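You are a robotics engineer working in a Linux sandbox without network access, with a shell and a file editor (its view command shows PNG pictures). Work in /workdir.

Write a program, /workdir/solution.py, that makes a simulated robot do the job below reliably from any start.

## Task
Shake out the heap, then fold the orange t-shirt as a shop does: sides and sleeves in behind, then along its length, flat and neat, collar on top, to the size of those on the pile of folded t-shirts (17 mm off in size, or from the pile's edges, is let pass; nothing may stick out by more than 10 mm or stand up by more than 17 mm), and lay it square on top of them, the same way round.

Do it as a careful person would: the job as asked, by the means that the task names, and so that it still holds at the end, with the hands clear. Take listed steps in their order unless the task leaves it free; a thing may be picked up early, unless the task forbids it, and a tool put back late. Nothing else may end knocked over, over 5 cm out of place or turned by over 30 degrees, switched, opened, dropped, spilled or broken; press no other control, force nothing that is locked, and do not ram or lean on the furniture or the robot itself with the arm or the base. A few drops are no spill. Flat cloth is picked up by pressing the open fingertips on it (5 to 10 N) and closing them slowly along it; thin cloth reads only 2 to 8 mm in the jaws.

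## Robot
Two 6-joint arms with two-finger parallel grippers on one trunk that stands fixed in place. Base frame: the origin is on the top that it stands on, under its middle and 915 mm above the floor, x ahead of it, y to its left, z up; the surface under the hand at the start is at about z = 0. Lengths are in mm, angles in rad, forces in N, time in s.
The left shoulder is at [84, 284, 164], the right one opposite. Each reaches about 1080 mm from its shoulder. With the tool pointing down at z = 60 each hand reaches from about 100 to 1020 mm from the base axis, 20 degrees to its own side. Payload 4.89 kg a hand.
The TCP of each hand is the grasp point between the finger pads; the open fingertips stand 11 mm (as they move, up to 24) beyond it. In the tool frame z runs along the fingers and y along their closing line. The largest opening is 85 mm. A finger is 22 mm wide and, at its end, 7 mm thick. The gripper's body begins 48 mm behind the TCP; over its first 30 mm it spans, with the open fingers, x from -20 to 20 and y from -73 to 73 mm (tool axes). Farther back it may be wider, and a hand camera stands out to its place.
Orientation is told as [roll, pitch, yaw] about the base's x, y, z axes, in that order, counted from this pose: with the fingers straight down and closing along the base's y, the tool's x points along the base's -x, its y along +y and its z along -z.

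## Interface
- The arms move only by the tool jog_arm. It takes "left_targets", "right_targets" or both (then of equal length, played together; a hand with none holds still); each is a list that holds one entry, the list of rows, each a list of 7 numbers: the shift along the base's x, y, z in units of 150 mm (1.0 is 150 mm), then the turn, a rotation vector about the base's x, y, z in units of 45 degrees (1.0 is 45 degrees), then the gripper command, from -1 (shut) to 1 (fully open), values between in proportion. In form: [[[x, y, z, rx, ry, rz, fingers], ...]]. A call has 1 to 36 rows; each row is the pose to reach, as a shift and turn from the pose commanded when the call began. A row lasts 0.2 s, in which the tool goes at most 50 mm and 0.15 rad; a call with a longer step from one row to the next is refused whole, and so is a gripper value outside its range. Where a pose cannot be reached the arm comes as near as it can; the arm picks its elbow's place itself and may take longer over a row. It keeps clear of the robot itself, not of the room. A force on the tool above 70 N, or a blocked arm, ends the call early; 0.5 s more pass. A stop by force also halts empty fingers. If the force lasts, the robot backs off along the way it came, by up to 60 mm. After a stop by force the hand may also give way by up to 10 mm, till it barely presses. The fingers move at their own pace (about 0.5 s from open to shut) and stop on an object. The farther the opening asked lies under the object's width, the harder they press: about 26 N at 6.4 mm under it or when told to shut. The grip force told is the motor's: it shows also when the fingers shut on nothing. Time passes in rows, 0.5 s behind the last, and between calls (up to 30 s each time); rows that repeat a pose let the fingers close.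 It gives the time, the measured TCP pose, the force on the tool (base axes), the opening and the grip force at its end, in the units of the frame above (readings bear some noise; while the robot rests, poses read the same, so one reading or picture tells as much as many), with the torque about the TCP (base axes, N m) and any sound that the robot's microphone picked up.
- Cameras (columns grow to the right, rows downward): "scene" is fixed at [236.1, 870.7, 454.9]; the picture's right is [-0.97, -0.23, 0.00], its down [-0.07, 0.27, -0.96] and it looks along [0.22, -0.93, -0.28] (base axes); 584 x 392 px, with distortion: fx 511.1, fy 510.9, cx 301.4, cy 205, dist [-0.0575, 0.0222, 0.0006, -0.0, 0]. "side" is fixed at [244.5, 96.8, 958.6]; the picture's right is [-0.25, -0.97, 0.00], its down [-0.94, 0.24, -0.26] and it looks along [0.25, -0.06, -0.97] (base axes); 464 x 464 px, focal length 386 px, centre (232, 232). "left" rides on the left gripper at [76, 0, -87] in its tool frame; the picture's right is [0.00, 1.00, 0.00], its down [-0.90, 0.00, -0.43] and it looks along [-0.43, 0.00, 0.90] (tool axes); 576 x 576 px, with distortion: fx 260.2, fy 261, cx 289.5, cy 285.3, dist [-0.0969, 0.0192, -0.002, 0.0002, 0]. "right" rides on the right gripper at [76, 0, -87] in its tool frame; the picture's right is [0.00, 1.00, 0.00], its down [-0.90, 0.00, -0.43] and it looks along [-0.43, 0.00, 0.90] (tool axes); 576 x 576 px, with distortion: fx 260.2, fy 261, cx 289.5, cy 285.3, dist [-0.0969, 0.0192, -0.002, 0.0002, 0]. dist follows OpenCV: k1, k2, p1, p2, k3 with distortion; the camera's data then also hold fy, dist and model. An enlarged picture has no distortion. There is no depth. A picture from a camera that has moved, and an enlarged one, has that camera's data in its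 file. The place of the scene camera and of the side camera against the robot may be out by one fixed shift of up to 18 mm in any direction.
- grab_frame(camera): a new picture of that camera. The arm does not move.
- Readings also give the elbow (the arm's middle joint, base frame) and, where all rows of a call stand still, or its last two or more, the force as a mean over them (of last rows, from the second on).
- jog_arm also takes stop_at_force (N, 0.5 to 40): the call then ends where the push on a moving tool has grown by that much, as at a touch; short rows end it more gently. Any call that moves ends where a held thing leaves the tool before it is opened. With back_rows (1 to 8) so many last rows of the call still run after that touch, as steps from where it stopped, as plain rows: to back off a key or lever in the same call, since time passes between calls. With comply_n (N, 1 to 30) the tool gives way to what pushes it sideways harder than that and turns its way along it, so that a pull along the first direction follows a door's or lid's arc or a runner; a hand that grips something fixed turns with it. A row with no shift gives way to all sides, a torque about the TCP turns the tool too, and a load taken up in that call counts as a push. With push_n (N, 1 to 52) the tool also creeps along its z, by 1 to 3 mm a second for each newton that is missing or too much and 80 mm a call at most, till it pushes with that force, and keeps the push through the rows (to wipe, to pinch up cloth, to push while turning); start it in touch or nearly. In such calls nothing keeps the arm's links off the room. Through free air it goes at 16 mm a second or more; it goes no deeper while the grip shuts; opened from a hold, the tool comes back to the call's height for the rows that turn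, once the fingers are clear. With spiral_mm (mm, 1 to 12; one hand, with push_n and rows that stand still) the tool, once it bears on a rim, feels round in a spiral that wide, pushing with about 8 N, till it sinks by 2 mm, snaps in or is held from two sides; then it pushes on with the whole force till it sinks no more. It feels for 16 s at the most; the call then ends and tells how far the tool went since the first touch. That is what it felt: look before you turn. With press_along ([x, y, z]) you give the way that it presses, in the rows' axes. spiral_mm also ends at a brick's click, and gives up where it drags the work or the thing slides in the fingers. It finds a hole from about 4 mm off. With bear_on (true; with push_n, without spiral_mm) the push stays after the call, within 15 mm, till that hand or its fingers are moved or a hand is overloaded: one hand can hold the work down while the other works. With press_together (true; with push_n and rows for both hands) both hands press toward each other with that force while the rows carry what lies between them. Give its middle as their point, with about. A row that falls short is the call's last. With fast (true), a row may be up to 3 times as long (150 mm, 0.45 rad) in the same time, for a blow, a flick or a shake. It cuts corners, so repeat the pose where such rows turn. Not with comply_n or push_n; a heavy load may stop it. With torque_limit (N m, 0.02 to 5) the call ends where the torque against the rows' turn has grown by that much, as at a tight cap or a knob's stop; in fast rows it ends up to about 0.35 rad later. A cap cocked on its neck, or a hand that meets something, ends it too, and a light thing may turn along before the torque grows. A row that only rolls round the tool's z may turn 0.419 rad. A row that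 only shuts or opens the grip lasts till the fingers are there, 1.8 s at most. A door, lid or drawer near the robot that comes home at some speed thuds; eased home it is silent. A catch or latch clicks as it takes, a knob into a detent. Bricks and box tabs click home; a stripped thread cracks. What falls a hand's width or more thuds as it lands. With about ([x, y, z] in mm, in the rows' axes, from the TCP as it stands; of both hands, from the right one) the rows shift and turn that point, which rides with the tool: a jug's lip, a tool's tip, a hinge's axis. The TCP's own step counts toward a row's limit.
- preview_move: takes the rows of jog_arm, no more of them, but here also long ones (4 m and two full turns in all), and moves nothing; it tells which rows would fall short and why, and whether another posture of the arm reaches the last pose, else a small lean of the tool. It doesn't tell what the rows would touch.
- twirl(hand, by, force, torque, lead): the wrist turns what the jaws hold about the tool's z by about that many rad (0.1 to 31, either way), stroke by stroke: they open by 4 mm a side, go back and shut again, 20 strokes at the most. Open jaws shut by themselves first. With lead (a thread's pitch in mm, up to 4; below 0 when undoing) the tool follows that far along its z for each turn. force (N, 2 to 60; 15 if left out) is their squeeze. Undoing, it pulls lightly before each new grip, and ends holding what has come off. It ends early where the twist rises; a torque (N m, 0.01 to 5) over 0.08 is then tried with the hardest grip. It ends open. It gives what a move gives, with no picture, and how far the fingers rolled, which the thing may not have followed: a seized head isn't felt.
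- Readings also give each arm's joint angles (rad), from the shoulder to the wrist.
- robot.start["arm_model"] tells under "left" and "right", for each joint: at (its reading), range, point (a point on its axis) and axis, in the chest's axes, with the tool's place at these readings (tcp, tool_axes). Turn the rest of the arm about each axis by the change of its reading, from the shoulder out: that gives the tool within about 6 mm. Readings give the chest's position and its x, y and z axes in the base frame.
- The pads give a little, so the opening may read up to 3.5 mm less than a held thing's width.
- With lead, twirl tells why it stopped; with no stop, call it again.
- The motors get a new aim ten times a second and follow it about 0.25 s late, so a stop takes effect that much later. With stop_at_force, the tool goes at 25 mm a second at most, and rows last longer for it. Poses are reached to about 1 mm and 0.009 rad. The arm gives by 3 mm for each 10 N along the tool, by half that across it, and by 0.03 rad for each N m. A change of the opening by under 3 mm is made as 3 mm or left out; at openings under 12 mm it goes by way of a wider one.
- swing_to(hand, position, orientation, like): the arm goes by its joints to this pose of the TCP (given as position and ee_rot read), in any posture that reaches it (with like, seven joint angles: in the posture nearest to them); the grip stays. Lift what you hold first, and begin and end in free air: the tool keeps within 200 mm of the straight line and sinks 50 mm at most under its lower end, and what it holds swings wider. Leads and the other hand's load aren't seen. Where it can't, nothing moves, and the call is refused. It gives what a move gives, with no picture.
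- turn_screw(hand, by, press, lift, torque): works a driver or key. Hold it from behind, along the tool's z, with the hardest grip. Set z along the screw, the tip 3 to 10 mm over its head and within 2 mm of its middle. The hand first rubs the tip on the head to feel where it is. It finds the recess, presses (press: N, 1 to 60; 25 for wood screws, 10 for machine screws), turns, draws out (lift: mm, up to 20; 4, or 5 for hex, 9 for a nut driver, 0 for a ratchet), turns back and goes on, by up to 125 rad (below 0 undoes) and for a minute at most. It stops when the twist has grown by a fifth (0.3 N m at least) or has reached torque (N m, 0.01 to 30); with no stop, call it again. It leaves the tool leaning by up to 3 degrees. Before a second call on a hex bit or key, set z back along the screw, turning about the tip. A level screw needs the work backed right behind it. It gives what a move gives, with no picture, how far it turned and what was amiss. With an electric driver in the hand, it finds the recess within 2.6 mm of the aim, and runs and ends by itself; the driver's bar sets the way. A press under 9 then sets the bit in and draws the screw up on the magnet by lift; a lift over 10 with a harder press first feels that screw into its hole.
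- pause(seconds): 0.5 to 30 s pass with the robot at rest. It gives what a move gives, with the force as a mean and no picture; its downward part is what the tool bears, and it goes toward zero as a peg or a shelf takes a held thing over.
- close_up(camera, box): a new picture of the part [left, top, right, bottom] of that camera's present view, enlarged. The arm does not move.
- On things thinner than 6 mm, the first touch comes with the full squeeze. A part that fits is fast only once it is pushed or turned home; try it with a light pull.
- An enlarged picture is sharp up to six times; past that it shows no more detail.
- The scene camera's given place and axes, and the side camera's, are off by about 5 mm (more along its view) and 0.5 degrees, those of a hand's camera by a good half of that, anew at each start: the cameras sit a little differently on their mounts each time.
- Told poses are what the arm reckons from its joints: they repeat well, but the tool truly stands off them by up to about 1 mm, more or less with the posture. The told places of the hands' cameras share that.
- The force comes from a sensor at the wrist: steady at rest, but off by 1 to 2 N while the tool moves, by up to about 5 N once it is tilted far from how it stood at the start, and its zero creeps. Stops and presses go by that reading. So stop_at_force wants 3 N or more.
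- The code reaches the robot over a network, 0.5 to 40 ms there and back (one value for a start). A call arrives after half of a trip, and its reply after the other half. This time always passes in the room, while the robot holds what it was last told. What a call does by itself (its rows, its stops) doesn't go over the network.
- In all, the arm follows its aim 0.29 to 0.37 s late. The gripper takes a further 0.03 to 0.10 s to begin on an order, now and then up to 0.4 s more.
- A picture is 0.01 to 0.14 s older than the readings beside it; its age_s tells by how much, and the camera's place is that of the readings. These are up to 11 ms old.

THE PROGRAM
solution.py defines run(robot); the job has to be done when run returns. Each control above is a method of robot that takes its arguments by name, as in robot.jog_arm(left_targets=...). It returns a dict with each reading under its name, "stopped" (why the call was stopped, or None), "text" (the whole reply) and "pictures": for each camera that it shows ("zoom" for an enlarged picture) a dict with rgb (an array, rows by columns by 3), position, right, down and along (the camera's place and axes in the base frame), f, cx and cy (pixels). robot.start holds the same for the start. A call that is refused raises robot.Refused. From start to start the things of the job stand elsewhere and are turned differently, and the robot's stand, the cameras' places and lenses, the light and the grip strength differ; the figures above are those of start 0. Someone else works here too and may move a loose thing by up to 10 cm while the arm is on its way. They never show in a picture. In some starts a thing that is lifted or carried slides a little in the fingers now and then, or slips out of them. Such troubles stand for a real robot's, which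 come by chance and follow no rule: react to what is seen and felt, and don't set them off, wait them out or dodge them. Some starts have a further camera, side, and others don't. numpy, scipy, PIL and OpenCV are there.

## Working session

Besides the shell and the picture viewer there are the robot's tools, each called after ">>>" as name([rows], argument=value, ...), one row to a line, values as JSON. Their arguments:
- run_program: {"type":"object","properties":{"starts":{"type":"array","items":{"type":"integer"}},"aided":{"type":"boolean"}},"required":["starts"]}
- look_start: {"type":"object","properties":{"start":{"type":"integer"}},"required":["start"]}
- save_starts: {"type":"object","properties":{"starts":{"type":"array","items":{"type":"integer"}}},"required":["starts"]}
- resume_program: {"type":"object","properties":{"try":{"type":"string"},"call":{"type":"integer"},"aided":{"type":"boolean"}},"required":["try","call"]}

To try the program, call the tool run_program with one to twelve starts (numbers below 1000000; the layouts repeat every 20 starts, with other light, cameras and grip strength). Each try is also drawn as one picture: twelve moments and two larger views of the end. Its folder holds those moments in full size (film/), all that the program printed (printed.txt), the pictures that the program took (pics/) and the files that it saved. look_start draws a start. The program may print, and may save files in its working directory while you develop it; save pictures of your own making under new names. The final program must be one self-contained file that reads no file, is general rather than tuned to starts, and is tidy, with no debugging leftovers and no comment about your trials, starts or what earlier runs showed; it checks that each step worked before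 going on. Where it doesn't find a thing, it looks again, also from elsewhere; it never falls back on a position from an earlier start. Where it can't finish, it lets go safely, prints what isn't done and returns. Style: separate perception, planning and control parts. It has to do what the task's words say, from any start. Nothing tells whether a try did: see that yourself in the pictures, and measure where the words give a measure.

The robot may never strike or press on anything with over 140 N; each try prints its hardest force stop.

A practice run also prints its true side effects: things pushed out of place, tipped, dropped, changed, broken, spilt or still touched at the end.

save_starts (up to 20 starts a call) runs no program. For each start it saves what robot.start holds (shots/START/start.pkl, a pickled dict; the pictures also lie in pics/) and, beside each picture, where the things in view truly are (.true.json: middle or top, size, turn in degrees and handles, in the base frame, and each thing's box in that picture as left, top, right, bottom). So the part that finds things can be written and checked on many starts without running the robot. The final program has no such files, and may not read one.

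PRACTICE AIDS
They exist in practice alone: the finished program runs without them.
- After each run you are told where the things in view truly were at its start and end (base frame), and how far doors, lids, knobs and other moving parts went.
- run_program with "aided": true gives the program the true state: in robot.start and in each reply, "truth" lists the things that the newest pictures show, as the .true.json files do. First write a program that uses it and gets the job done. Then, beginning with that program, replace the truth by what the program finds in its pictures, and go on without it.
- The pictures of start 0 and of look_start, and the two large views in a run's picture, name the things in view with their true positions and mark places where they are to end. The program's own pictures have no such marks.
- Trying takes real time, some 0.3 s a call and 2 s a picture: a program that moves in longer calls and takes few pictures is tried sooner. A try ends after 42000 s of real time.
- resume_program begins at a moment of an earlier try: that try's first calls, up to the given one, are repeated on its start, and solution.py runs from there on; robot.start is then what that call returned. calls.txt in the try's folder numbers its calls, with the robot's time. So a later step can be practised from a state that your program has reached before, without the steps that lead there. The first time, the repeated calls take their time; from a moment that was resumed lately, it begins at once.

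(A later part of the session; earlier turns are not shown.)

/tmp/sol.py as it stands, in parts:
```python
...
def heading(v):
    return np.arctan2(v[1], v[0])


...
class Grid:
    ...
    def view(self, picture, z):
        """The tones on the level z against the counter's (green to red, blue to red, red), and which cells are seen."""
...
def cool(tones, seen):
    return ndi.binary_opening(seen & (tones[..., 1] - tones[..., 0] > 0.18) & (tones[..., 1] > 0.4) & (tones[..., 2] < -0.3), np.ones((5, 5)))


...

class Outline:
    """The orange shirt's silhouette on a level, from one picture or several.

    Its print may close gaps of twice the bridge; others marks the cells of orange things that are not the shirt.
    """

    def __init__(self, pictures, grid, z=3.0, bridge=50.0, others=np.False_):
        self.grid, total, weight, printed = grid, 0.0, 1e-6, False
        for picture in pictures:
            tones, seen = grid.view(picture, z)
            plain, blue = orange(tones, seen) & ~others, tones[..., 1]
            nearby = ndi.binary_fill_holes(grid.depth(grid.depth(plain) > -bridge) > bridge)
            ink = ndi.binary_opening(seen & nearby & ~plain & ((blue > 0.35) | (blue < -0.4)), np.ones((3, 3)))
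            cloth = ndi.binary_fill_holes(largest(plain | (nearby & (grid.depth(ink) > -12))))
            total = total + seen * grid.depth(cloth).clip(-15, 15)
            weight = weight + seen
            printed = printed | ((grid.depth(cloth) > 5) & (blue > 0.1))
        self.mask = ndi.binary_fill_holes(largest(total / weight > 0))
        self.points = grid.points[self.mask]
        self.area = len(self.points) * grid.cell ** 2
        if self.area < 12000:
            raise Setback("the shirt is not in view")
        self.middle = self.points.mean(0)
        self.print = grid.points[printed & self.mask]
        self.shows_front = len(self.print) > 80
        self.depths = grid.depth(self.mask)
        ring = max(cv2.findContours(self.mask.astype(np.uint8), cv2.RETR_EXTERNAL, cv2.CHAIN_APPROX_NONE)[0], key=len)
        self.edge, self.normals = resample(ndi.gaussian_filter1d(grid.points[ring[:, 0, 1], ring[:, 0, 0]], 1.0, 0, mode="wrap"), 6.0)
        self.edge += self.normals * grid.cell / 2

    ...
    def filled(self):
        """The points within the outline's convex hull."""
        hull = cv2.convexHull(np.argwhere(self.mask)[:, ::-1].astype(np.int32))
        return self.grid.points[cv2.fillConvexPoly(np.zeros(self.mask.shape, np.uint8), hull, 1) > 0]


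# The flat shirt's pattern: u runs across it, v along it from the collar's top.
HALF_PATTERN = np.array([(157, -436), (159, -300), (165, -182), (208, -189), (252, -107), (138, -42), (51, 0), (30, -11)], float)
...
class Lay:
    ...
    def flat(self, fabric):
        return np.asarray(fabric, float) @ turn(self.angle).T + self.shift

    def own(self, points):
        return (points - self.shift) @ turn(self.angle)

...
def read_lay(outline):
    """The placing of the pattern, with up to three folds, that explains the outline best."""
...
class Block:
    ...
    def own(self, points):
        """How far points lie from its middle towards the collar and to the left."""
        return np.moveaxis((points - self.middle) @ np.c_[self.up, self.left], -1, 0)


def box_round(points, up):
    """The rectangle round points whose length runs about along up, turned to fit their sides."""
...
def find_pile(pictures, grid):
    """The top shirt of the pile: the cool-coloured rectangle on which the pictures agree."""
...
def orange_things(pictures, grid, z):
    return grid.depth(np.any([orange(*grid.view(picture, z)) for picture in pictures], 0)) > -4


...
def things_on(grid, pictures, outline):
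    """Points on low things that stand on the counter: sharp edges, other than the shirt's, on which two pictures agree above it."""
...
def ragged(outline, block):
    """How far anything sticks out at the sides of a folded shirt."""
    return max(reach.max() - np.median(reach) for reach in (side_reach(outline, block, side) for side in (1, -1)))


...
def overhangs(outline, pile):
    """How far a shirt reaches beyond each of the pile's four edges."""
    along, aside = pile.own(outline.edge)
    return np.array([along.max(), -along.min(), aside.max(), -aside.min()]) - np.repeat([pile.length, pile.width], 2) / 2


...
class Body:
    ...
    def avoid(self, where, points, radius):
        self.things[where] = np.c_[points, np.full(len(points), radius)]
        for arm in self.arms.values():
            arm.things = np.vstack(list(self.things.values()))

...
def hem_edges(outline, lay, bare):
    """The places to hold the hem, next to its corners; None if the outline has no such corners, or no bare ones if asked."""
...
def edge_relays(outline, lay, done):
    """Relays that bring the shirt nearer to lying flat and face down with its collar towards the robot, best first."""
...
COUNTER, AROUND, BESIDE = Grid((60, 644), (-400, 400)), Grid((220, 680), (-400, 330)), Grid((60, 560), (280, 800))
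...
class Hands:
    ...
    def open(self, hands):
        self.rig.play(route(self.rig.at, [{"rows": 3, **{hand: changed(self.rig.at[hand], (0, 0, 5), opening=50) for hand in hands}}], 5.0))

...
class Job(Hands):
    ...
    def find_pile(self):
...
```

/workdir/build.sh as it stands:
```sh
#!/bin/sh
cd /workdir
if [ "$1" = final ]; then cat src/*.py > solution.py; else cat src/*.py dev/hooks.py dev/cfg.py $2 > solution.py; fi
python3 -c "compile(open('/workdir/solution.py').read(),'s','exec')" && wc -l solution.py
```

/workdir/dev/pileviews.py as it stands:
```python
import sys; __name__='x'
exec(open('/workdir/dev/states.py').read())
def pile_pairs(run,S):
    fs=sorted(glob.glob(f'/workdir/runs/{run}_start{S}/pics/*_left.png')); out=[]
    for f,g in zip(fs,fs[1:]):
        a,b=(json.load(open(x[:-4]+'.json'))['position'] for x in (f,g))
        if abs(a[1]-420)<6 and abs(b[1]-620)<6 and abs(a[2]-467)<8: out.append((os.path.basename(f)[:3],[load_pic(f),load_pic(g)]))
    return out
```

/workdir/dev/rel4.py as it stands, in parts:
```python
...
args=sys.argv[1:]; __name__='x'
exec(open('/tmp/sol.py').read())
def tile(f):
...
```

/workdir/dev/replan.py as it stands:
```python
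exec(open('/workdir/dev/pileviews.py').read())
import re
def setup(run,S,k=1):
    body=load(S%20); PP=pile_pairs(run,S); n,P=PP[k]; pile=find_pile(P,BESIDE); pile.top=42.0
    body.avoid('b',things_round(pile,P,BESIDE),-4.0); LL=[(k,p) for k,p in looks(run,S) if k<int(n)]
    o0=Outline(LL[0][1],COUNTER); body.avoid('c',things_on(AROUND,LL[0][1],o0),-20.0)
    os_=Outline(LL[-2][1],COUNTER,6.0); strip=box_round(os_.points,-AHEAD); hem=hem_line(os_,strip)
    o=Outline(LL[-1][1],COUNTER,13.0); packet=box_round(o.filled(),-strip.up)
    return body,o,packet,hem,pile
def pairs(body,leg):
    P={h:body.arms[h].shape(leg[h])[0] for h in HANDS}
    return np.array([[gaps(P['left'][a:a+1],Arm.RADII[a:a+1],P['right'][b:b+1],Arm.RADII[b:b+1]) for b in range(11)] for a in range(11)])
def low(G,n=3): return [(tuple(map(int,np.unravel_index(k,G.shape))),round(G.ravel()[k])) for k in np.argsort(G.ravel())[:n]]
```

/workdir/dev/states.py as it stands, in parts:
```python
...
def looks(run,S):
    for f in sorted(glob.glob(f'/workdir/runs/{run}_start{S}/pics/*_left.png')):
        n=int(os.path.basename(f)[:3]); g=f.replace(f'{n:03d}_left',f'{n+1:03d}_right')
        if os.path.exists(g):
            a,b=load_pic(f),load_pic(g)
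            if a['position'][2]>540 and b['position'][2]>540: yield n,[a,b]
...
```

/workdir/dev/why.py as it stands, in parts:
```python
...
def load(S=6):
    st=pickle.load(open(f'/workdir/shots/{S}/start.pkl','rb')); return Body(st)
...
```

View /tmp/m.png

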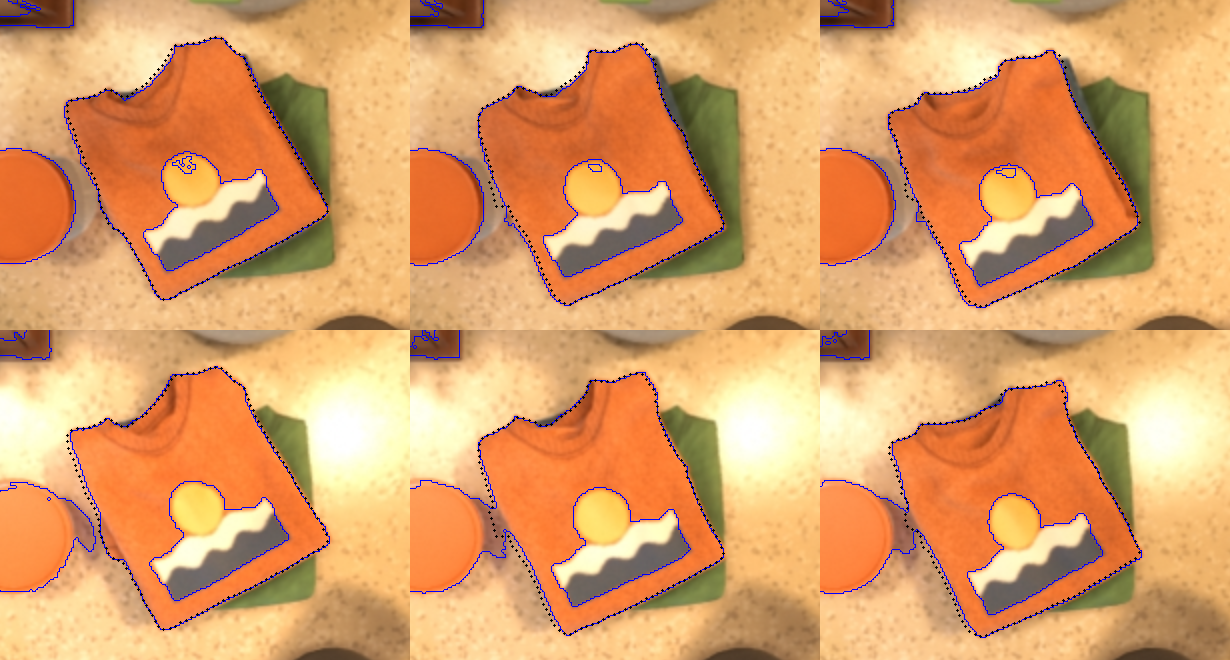

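>>> run_program(starts=[0,20,40,60], aided=true)

```text
start 0: the program ran to its end; ended at 3 s after 2 calls; force stops 0; side effects: child tee is still touched; picture: runs/027_start0/film.png
truly, at the start (base frame, mm): orange t-shirt middle [358.0, 80.0, 35.0], its own corners (two of the hem, then the upper outer ends) [[402.0, 73.0, 1.0], [352.0, 53.0, 2.0], [242.0, 70.0, 1.0], [398.0, 138.0, 1.0]], the middle of its top edge [329.0, 81.0, 56.0], 18% lying open; salad spinner lid middle [578.0, 530.0, 148.0], turned to -0.0 degrees (shut 0.0, open 100.0); salad spinner crank middle [580.0, 375.0, 69.0], turned to -0.0 degrees (shut 0.0, open 360.0); nutcracker lever middle [832.0, 358.0, 245.0], turned to 85.0 degrees (shut 0.0, open 85.0); salad spinner basket middle [580.0, 530.0, 63.0], turned to 0.0 degrees (shut 0.0, open 90.0); salad spinner middle [580.0, 522.0, 70.0], turned -90.0 degrees; paper towel roll middle [792.0, 495.0, 140.0], turned -3.0 degrees; walnut middle [680.0, 289.0, 14.0], turned -80.0 degrees; sealed box of foil sheets middle [765.0, -100.0, 45.0], turned -76.0 degrees; ramekin middle [592.0, -240.0, 23.0], turned -102.0 degrees; walnut middle [697.0, 217.0, 14.0], turned -59.0 degrees; walnut middle [674.0, 141.0, 14.0], turned 8.0 degrees; nutcracker middle [825.0, 255.0, 37.0], turned -4.0 degrees; folded blue t-shirt middle [299.0, 514.0, 31.0], turned -85.0 degrees; folded green t-shirt middle [304.0, 513.0, 10.0], turned -86.0 degrees
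truly, at the end (base frame, mm): orange t-shirt middle [357.0, 81.0, 34.0], its own corners (two of the hem, then the upper outer ends) [[402.0, 73.0, 1.0], [352.0, 53.0, 2.0], [242.0, 70.0, 1.0], [398.0, 138.0, 1.0]], the middle of its top edge [322.0, 83.0, 52.0], 19% lying open; walnut middle [674.0, 141.0, 14.0], turned 8.0 degrees; salad spinner lid middle [578.0, 530.0, 148.0], turned to -0.0 degrees (shut 0.0, open 100.0); salad spinner crank middle [580.0, 375.0, 69.0], turned to -0.0 degrees (shut 0.0, open 360.0); walnut middle [697.0, 217.0, 14.0], turned -59.0 degrees; walnut middle [680.0, 289.0, 14.0], turned -80.0 degrees; ramekin middle [592.0, -240.0, 23.0], turned -102.0 degrees; folded blue t-shirt middle [299.0, 514.0, 31.0], turned -85.0 degrees; salad spinner basket middle [580.0, 530.0, 63.0], turned to 0.0 degrees (shut 0.0, open 90.0); folded green t-shirt middle [304.0, 513.0, 10.0], turned -86.0 degrees; salad spinner middle [580.0, 522.0, 70.0], turned -90.0 degrees
truly, parts that move: salad spinner lid turns from 0 (shut) to 100 (open) degrees: -0 at the start, -0 to -0 on the way, -0 at the end; salad spinner crank turns from 0 (shut) to 360 (open) degrees: -0 at the start, -0 to -0 on the way, -0 at the end; nutcracker lever turns from 0 (shut) to 85 (open) degrees: 85 at the start, 85 to 85 on the way, 85 at the end; salad spinner basket turns from 0 (shut) to 90 (open) degrees: 0 at the start, 0 to 0 on the way, 0 at the end
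gap -12 top 117.0 [357.9, 79.7, 129.1] ['centre', 'corners', 'lies_open', 'name', 'neck', 'own_corners', 'top_z']

start 20: the program ran to its end; ended at 3 s after 2 calls; force stops 0; side effects: none; picture: runs/027_start20/film.png
truly, at the start (base frame, mm): orange t-shirt middle [358.0, 80.0, 35.0], its own corners (two of the hem, then the upper outer ends) [[402.0, 73.0, 1.0], [352.0, 53.0, 2.0], [242.0, 70.0, 1.0], [398.0, 138.0, 1.0]], the middle of its top edge [329.0, 81.0, 56.0], 18% lying open; salad spinner crank middle [580.0, 375.0, 69.0], turned to -0.0 degrees (shut 0.0, open 360.0); sealed box of foil sheets middle [765.0, -100.0, 45.0], turned -76.0 degrees; ramekin middle [592.0, -240.0, 23.0], turned -102.0 degrees; salad spinner lid middle [578.0, 530.0, 148.0], turned to -0.0 degrees (shut 0.0, open 100.0); walnut middle [674.0, 141.0, 14.0], turned 8.0 degrees; nutcracker lever middle [832.0, 358.0, 245.0], turned to 85.0 degrees (shut 0.0, open 85.0); walnut middle [680.0, 289.0, 14.0], turned -80.0 degrees; salad spinner middle [580.0, 522.0, 70.0], turned -90.0 degrees; salad spinner basket middle [580.0, 530.0, 63.0], turned to 0.0 degrees (shut 0.0, open 90.0); walnut middle [697.0, 217.0, 14.0], turned -59.0 degrees; paper towel roll middle [792.0, 495.0, 140.0], turned -3.0 degrees; folded blue t-shirt middle [299.0, 514.0, 31.0], turned -85.0 degrees
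truly, at the end (base frame, mm): orange t-shirt middle [358.0, 80.0, 35.0], its own corners (two of the hem, then the upper outer ends) [[402.0, 73.0, 1.0], [352.0, 53.0, 2.0], [242.0, 70.0, 1.0], [398.0, 138.0, 1.0]], the middle of its top edge [329.0, 80.0, 56.0], 18% lying open; walnut middle [674.0, 141.0, 14.0], turned 8.0 degrees; salad spinner lid middle [578.0, 530.0, 148.0], turned to -0.0 degrees (shut 0.0, open 100.0); salad spinner crank middle [580.0, 375.0, 69.0], turned to -0.0 degrees (shut 0.0, open 360.0); walnut middle [697.0, 217.0, 14.0], turned -59.0 degrees; walnut middle [680.0, 289.0, 14.0], turned -80.0 degrees; folded blue t-shirt middle [299.0, 514.0, 31.0], turned -85.0 degrees; ramekin middle [592.0, -240.0, 23.0], turned -102.0 degrees; salad spinner basket middle [580.0, 530.0, 63.0], turned to 0.0 degrees (shut 0.0, open 90.0); salad spinner middle [580.0, 522.0, 70.0], turned -90.0 degrees; folded green t-shirt middle [304.0, 513.0, 10.0], turned -86.0 degrees
truly, parts that move: salad spinner crank turns from 0 (shut) to 360 (open) degrees: -0 at the start, -0 to -0 on the way, -0 at the end; salad spinner lid turns from 0 (shut) to 100 (open) degrees: -0 at the start, -0 to -0 on the way, -0 at the end; nutcracker lever turns from 0 (shut) to 85 (open) degrees: 85 at the start, 85 to 85 on the way, 85 at the end; salad spinner basket turns from 0 (shut) to 90 (open) degrees: 0 at the start, 0 to 0 on the way, 0 at the end
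gap 2 top 117.0 [357.7, 79.6, 143.4] ['centre', 'corners', 'lies_open', 'name', 'neck', 'own_corners', 'top_z']

start 40: the program ran to its end; ended at 3 s after 2 calls; force stops 0; side effects: none; picture: runs/027_start40/film.png
truly, at the start (base frame, mm): orange t-shirt middle [358.0, 80.0, 35.0], its own corners (two of the hem, then the upper outer ends) [[402.0, 73.0, 1.0], [352.0, 53.0, 2.0], [242.0, 71.0, 1.0], [398.0, 138.0, 1.0]], the middle of its top edge [329.0, 81.0, 56.0], 18% lying open; salad spinner crank middle [580.0, 375.0, 69.0], turned to -0.0 degrees (shut 0.0, open 360.0); salad spinner lid middle [578.0, 530.0, 148.0], turned to -0.0 degrees (shut 0.0, open 100.0); sealed box of foil sheets middle [765.0, -100.0, 45.0], turned -76.0 degrees; ramekin middle [592.0, -239.0, 23.0], turned -102.0 degrees; nutcracker lever middle [832.0, 358.0, 245.0], turned to 85.0 degrees (shut 0.0, open 85.0); salad spinner middle [580.0, 522.0, 70.0], turned -90.0 degrees; salad spinner basket middle [580.0, 530.0, 63.0], turned to 0.0 degrees (shut 0.0, open 90.0); walnut middle [674.0, 141.0, 14.0], turned 8.0 degrees; walnut middle [680.0, 289.0, 14.0], turned -80.0 degrees; walnut middle [697.0, 217.0, 14.0], turned -59.0 degrees; folded blue t-shirt middle [299.0, 514.0, 31.0], turned -85.0 degrees; paper towel roll middle [792.0, 495.0, 140.0], turned -3.0 degrees; folded green t-shirt middle [303.0, 513.0, 10.0], turned -86.0 degrees
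truly, at the end (base frame, mm): orange t-shirt middle [358.0, 80.0, 35.0], its own corners (two of the hem, then the upper outer ends) [[402.0, 73.0, 1.0], [352.0, 53.0, 2.0], [242.0, 71.0, 1.0], [398.0, 138.0, 1.0]], the middle of its top edge [329.0, 81.0, 56.0], 18% lying open; walnut middle [674.0, 141.0, 14.0], turned 8.0 degrees; salad spinner lid middle [578.0, 530.0, 148.0], turned to -0.0 degrees (shut 0.0, open 100.0); salad spinner crank middle [580.0, 375.0, 69.0], turned to -0.0 degrees (shut 0.0, open 360.0); walnut middle [697.0, 217.0, 14.0], turned -59.0 degrees; walnut middle [680.0, 289.0, 14.0], turned -80.0 degrees; folded blue t-shirt middle [299.0, 514.0, 31.0], turned -85.0 degrees; ramekin middle [592.0, -239.0, 23.0], turned -102.0 degrees; salad spinner basket middle [580.0, 530.0, 63.0], turned to 0.0 degrees (shut 0.0, open 90.0); salad spinner middle [580.0, 522.0, 70.0], turned -90.0 degrees; folded green t-shirt middle [303.0, 513.0, 10.0], turned -86.0 degrees
truly, parts that move: salad spinner crank turns from 0 (shut) to 360 (open) degrees: -0 at the start, -0 to -0 on the way, -0 at the end; salad spinner lid turns from 0 (shut) to 100 (open) degrees: -0 at the start, -0 to -0 on the way, -0 at the end; nutcracker lever turns from 0 (shut) to 85 (open) degrees: 85 at the start, 85 to 85 on the way, 85 at the end; salad spinner basket turns from 0 (shut) to 90 (open) degrees: 0 at the start, 0 to 0 on the way, 0 at the end
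gap 12 top 117.0 [357.8, 79.4, 152.9] ['centre', 'corners', 'lies_open', 'name', 'neck', 'own_corners', 'top_z']

start 60: the program ran to its end; ended at 3 s after 2 calls; force stops 0; side effects: none; picture: runs/027_start60/film.png
truly, at the start (base frame, mm): orange t-shirt middle [358.0, 80.0, 35.0], its own corners (two of the hem, then the upper outer ends) [[402.0, 73.0, 1.0], [352.0, 53.0, 2.0], [242.0, 71.0, 1.0], [398.0, 138.0, 1.0]], the middle of its top edge [329.0, 81.0, 56.0], 18% lying open; salad spinner lid middle [578.0, 530.0, 148.0], turned to -0.0 degrees (shut 0.0, open 100.0); nutcracker lever middle [832.0, 358.0, 245.0], turned to 85.0 degrees (shut 0.0, open 85.0); salad spinner crank middle [580.0, 375.0, 69.0], turned to -0.0 degrees (shut 0.0, open 360.0); paper towel roll middle [792.0, 495.0, 140.0], turned -3.0 degrees; salad spinner basket middle [580.0, 530.0, 63.0], turned to 0.0 degrees (shut 0.0, open 90.0); salad spinner middle [580.0, 522.0, 70.0], turned -90.0 degrees; walnut middle [680.0, 289.0, 14.0], turned -80.0 degrees; sealed box of foil sheets middle [765.0, -100.0, 45.0], turned -76.0 degrees; ramekin middle [592.0, -239.0, 23.0], turned -102.0 degrees; walnut middle [697.0, 217.0, 14.0], turned -59.0 degrees; walnut middle [674.0, 141.0, 14.0], turned 8.0 degrees; nutcracker middle [825.0, 256.0, 37.0], turned -3.0 degrees; folded blue t-shirt middle [299.0, 514.0, 31.0], turned -85.0 degrees; rinsed brussels sprout middle [786.0, 647.0, 16.0], turned -1.0 degrees
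truly, at the end (base frame, mm): orange t-shirt middle [358.0, 80.0, 35.0], its own corners (two of the hem, then the upper outer ends) [[402.0, 73.0, 1.0], [352.0, 53.0, 2.0], [242.0, 71.0, 1.0], [398.0, 138.0, 1.0]], the middle of its top edge [329.0, 81.0, 56.0], 18% lying open; walnut middle [674.0, 141.0, 14.0], turned 8.0 degrees; salad spinner lid middle [578.0, 530.0, 148.0], turned to -0.0 degrees (shut 0.0, open 100.0); salad spinner crank middle [580.0, 375.0, 69.0], turned to -0.0 degrees (shut 0.0, open 360.0); walnut middle [697.0, 217.0, 14.0], turned -59.0 degrees; walnut middle [680.0, 289.0, 14.0], turned -80.0 degrees; folded blue t-shirt middle [299.0, 514.0, 31.0], turned -85.0 degrees; ramekin middle [592.0, -239.0, 23.0], turned -102.0 degrees; salad spinner basket middle [580.0, 530.0, 63.0], turned to 0.0 degrees (shut 0.0, open 90.0); salad spinner middle [580.0, 522.0, 70.0], turned -90.0 degrees; folded green t-shirt middle [303.0, 513.0, 10.0], turned -86.0 degrees
truly, parts that move: salad spinner lid turns from 0 (shut) to 100 (open) degrees: -0 at the start, -0 to -0 on the way, -0 at the end; nutcracker lever turns from 0 (shut) to 85 (open) degrees: 85 at the start, 85 to 85 on the way, 85 at the end; salad spinner crank turns from 0 (shut) to 360 (open) degrees: -0 at the start, -0 to -0 on the way, -0 at the end; salad spinner basket turns from 0 (shut) to 90 (open) degrees: 0 at the start, 0 to 0 on the way, 0 at the end
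gap 26 top 117.0 [357.7, 79.7, 166.9] ['centre', 'corners', 'lies_open', 'name', 'neck', 'own_corners', 'top_z']
```

```bash
cd /workdir; ./build.sh final; cat > /tmp/c.py <<'E'
exec(open('/workdir/dev/pileviews.py').read())
src=open('/tmp/sol.py').read()
a=src[src.index('class Outline:'):src.index("# The flat shirt's pattern")]
exec(a.replace('class Outline:','class Outline4:').replace('clip(-15, 15)','clip(-15, 4)'))
def showing(pictures, grid, laid, z, how):
    along, aside = laid.own(grid.points)
    beyond = np.maximum(abs(along) - laid.length / 2, abs(aside) - laid.width / 2)
    blue = how([cool(*grid.view(picture, z)) for picture in pictures], 0)
    return beyond[ndi.binary_propagation(blue & (beyond < 12), mask=blue)].max(initial=0)
for run,SS in (('026',range(60,72)),('025',(26,40,42,43,45,47,57,81,88,99))):
  for S in SS:
    for n,P in pile_pairs(run,S):
        p=find_pile(P,BESIDE)
        if p is not None: pile,oth=p,orange_things(P,BESIDE,p.top+20); pile.top=42.; last=None; continue
        try: oo=[C(P,BESIDE,54,0.0,oth) for C in (Outline,Outline4)]
        except Setback: continue
        t=''
        for o in oo:
            b=box_round(o.filled(),pile.up); t+=f' | {b.width:.0f}x{b.length:.0f} r{ragged(o,b):.0f} {overhangs(o,pile).round().astype(int).tolist()}'
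        if t!=last and (last is None or S in (68,61,69,42)): print(S,n,t,'show',round(showing(P,BESIDE,b,32,np.all)),round(showing(P,BESIDE,b,32,np.any)))
        last=t
E
python3 /tmp/c.py & cat > /tmp/c2.py <<'E'
exec(open('/workdir/dev/replan.py').read())
S=70; body=load(S%20); LL=list(looks('026',S)); o0=Outline(LL[0][1],COUNTER); body.avoid('c',things_on(AROUND,LL[0][1],o0),-20.0)
for i in (6,14,31,36):
    o=Outline(LL[i][1],COUNTER); lay=read_lay(o); print(i,lay.matched,np.degrees(heading(lay.up)).round(),lay.flat((0,-436)).round(),[None if e is None else np.round(e).tolist() for e in (hem_edges(o,lay,True),hem_edges(o,lay,False))])
    for k,g in enumerate(edge_relays(o,lay,[1])):
        if k<2: print('   ',max(why(body,p) for p in g))
E
python3 /tmp/c2.py > /tmp/c2.txt; wait; cat /tmp/c2.txt
```

```text
1535 solution.py
60 116  | 191x227 r3 [-4, 1, 7, -2] | 191x227 r3 [-4, 1, 7, -2] show 0 0
61 158  | 238x219 r15 [-4, -7, 35, 30] | 237x219 r15 [-4, -7, 33, 30] show 0 9
61 167  | 238x220 r16 [-3, -7, 34, 30] | 236x220 r15 [-3, -7, 33, 30] show 0 7
61 483  | 195x226 r8 [-4, 1, 5, 13] | 195x226 r8 [-4, 1, 5, 13] show 0 0
61 491  | 195x226 r7 [-3, 1, 6, 14] | 195x226 r7 [-3, 1, 7, 14] show 0 0
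61 701  | 196x225 r14 [-9, -2, 17, -1] | 194x225 r11 [-9, -2, 14, -1] show 0 0
61 709  | 195x224 r12 [-8, -2, 17, -1] | 195x224 r9 [-8, -2, 14, -1] show 0 0
61 915  | 195x222 r10 [-11, 2, 12, 3] | 194x222 r8 [-11, 2, 11, 3] show 0 0
61 992  | 194x226 r9 [-5, 3, 13, 4] | 193x226 r8 [-5, 3, 11, 4] show 0 0
62 116  | 177x223 r3 [1, -6, -8, -2] | 177x223 r3 [1, -6, -8, -2] show 0 0
63 121  | 182x220 r4 [-6, -4, -2, 3] | 182x220 r4 [-6, -4, -2, 3] show 0 0
64 327  | 186x224 r4 [2, -6, 0, 1] | 186x224 r4 [2, -6, 0, 1] show 0 0
65 242  | 175x220 r1 [-5, -5, -3, -5] | 175x220 r1 [-5, -5, -3, -5] show 0 0
65 587  | 178x229 r5 [1, -3, 1, -7] | 178x229 r5 [1, -3, 1, -7] show 0 0
66 179  | 180x230 r4 [0, 1, 2, -2] | 180x230 r4 [0, 1, 2, -2] show 0 1
67 181  | 182x219 r3 [-6, -6, -8, 6] | 182x219 r3 [-6, -6, -8, 6] show 0 0
68 178  | 169x216 r6 [-14, -4, -12, 8] | 169x216 r6 [-14, -4, -12, 8] show 0 0
68 285  | 171x217 r1 [-12, -2, 2, 3] | 171x217 r1 [-12, -2, 2, 3] show 0 26
69 119  | 186x232 r1 [-6, 8, 0, 2] | 185x232 r1 [-6, 8, -1, 2] show 0 0
69 209  | 184x232 r2 [-8, 10, -1, 0] | 184x232 r2 [-8, 10, -1, 0] show 0 0
69 218  | 184x231 r3 [-8, 11, -1, 0] | 184x231 r3 [-8, 11, -1, 0] show 0 0
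69 395  | 181x224 r3 [-7, 5, -4, 5] | 181x224 r3 [-7, 5, -4, 5] show 0 0
69 464  | 179x225 r3 [-8, 6, -1, 2] | 179x225 r3 [-8, 6, -1, 2] show 0 0
70 388  | 180x213 r2 [-15, -5, -5, -2] | 180x213 r2 [-15, -5, -5, -2] show 0 0
70 920  | 180x216 r2 [-6, -5, 8, -6] | 180x216 r2 [-6, -5, 8, -6] show 0 0
71 166  | 189x222 r2 [-4, -6, 7, -1] | 189x222 r2 [-4, -6, 7, -1] show 0 0
26 468  | 182x220 r3 [-6, -5, -5, 4] | 182x220 r3 [-6, -5, -5, 4] show 0 0
40 115  | 182x219 r3 [-9, -3, -5, 2] | 182x219 r3 [-9, -3, -5, 2] show 0 0
42 205  | 195x219 r3 [0, -14, -1, 10] | 194x219 r3 [-1, -14, -1, 10] show 1 11
42 317  | 194x218 r3 [-1, -13, -3, 12] | 194x218 r3 [-1, -13, -3, 12] show 1 8
42 326  | 194x219 r2 [0, -13, -3, 12] | 194x219 r2 [0, -13, -3, 12] show 1 8
43 174  | 183x220 r4 [-5, -7, -4, 2] | 183x220 r4 [-5, -7, -4, 2] show 0 0
45 174  | 191x222 r5 [-4, -5, 10, -1] | 191x222 r5 [-4, -5, 10, -1] show 0 0
45 445  | 184x209 r2 [-9, -11, -3, -4] | 184x209 r2 [-9, -11, -3, -4] show 0 3
47 185  | 188x231 r2 [-4, 5, -2, 8] | 188x231 r2 [-4, 5, -2, 8] show 0 0
57 271  | 175x222 r2 [-9, -4, -7, -2] | 175x222 r2 [-9, -4, -7, -2] show 0 0
81 218  | 185x216 r6 [-15, -5, 9, -1] | 185x216 r6 [-15, -5, 9, -1] show 0 4
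81 400  | 184x225 r5 [-5, -5, 0, -3] | 184x225 r5 [-5, -5, 0, -3] show 0 0
88 118  | 179x214 r4 [-12, -14, -1, 1] | 179x214 r4 [-12, -14, -1, 1] show 8 66
99 283  | 188x223 r4 [-9, 2, -2, 4] | 188x223 r4 [-9, 2, -2, 4] show 0 0
6 996.0 179.0 [537.  -5.] [[[539.0, 141.0], [538.0, -151.0]], [[539.0, 141.0], [538.0, -151.0]]]
    (11, 'right things row 1/42 [ 535. -151.   37.] yaw 89')
    (11, 'right things row 1/42 [ 535. -151.   37.] yaw 89')
14 774.0 175.0 [540.  -4.] [[[550.0, 143.0], [530.0, -141.0]], [[550.0, 143.0], [530.0, -141.0]]]
    (6, 'right things row 1/42 [ 527. -141.   37.] yaw 85')
    (6, 'right things row 1/42 [ 527. -141.   37.] yaw 85')
31 900.0 179.0 [541.  -3.] [[[548.0, 144.0], [538.0, -149.0]], [[548.0, 144.0], [538.0, -149.0]]]
    (10, 'right things row 1/42 [ 535. -149.   37.] yaw 89')
    (10, 'right things row 1/42 [ 535. -149.   37.] yaw 89')
36 576.0 0.0 [219.  19.] [None, None]
```

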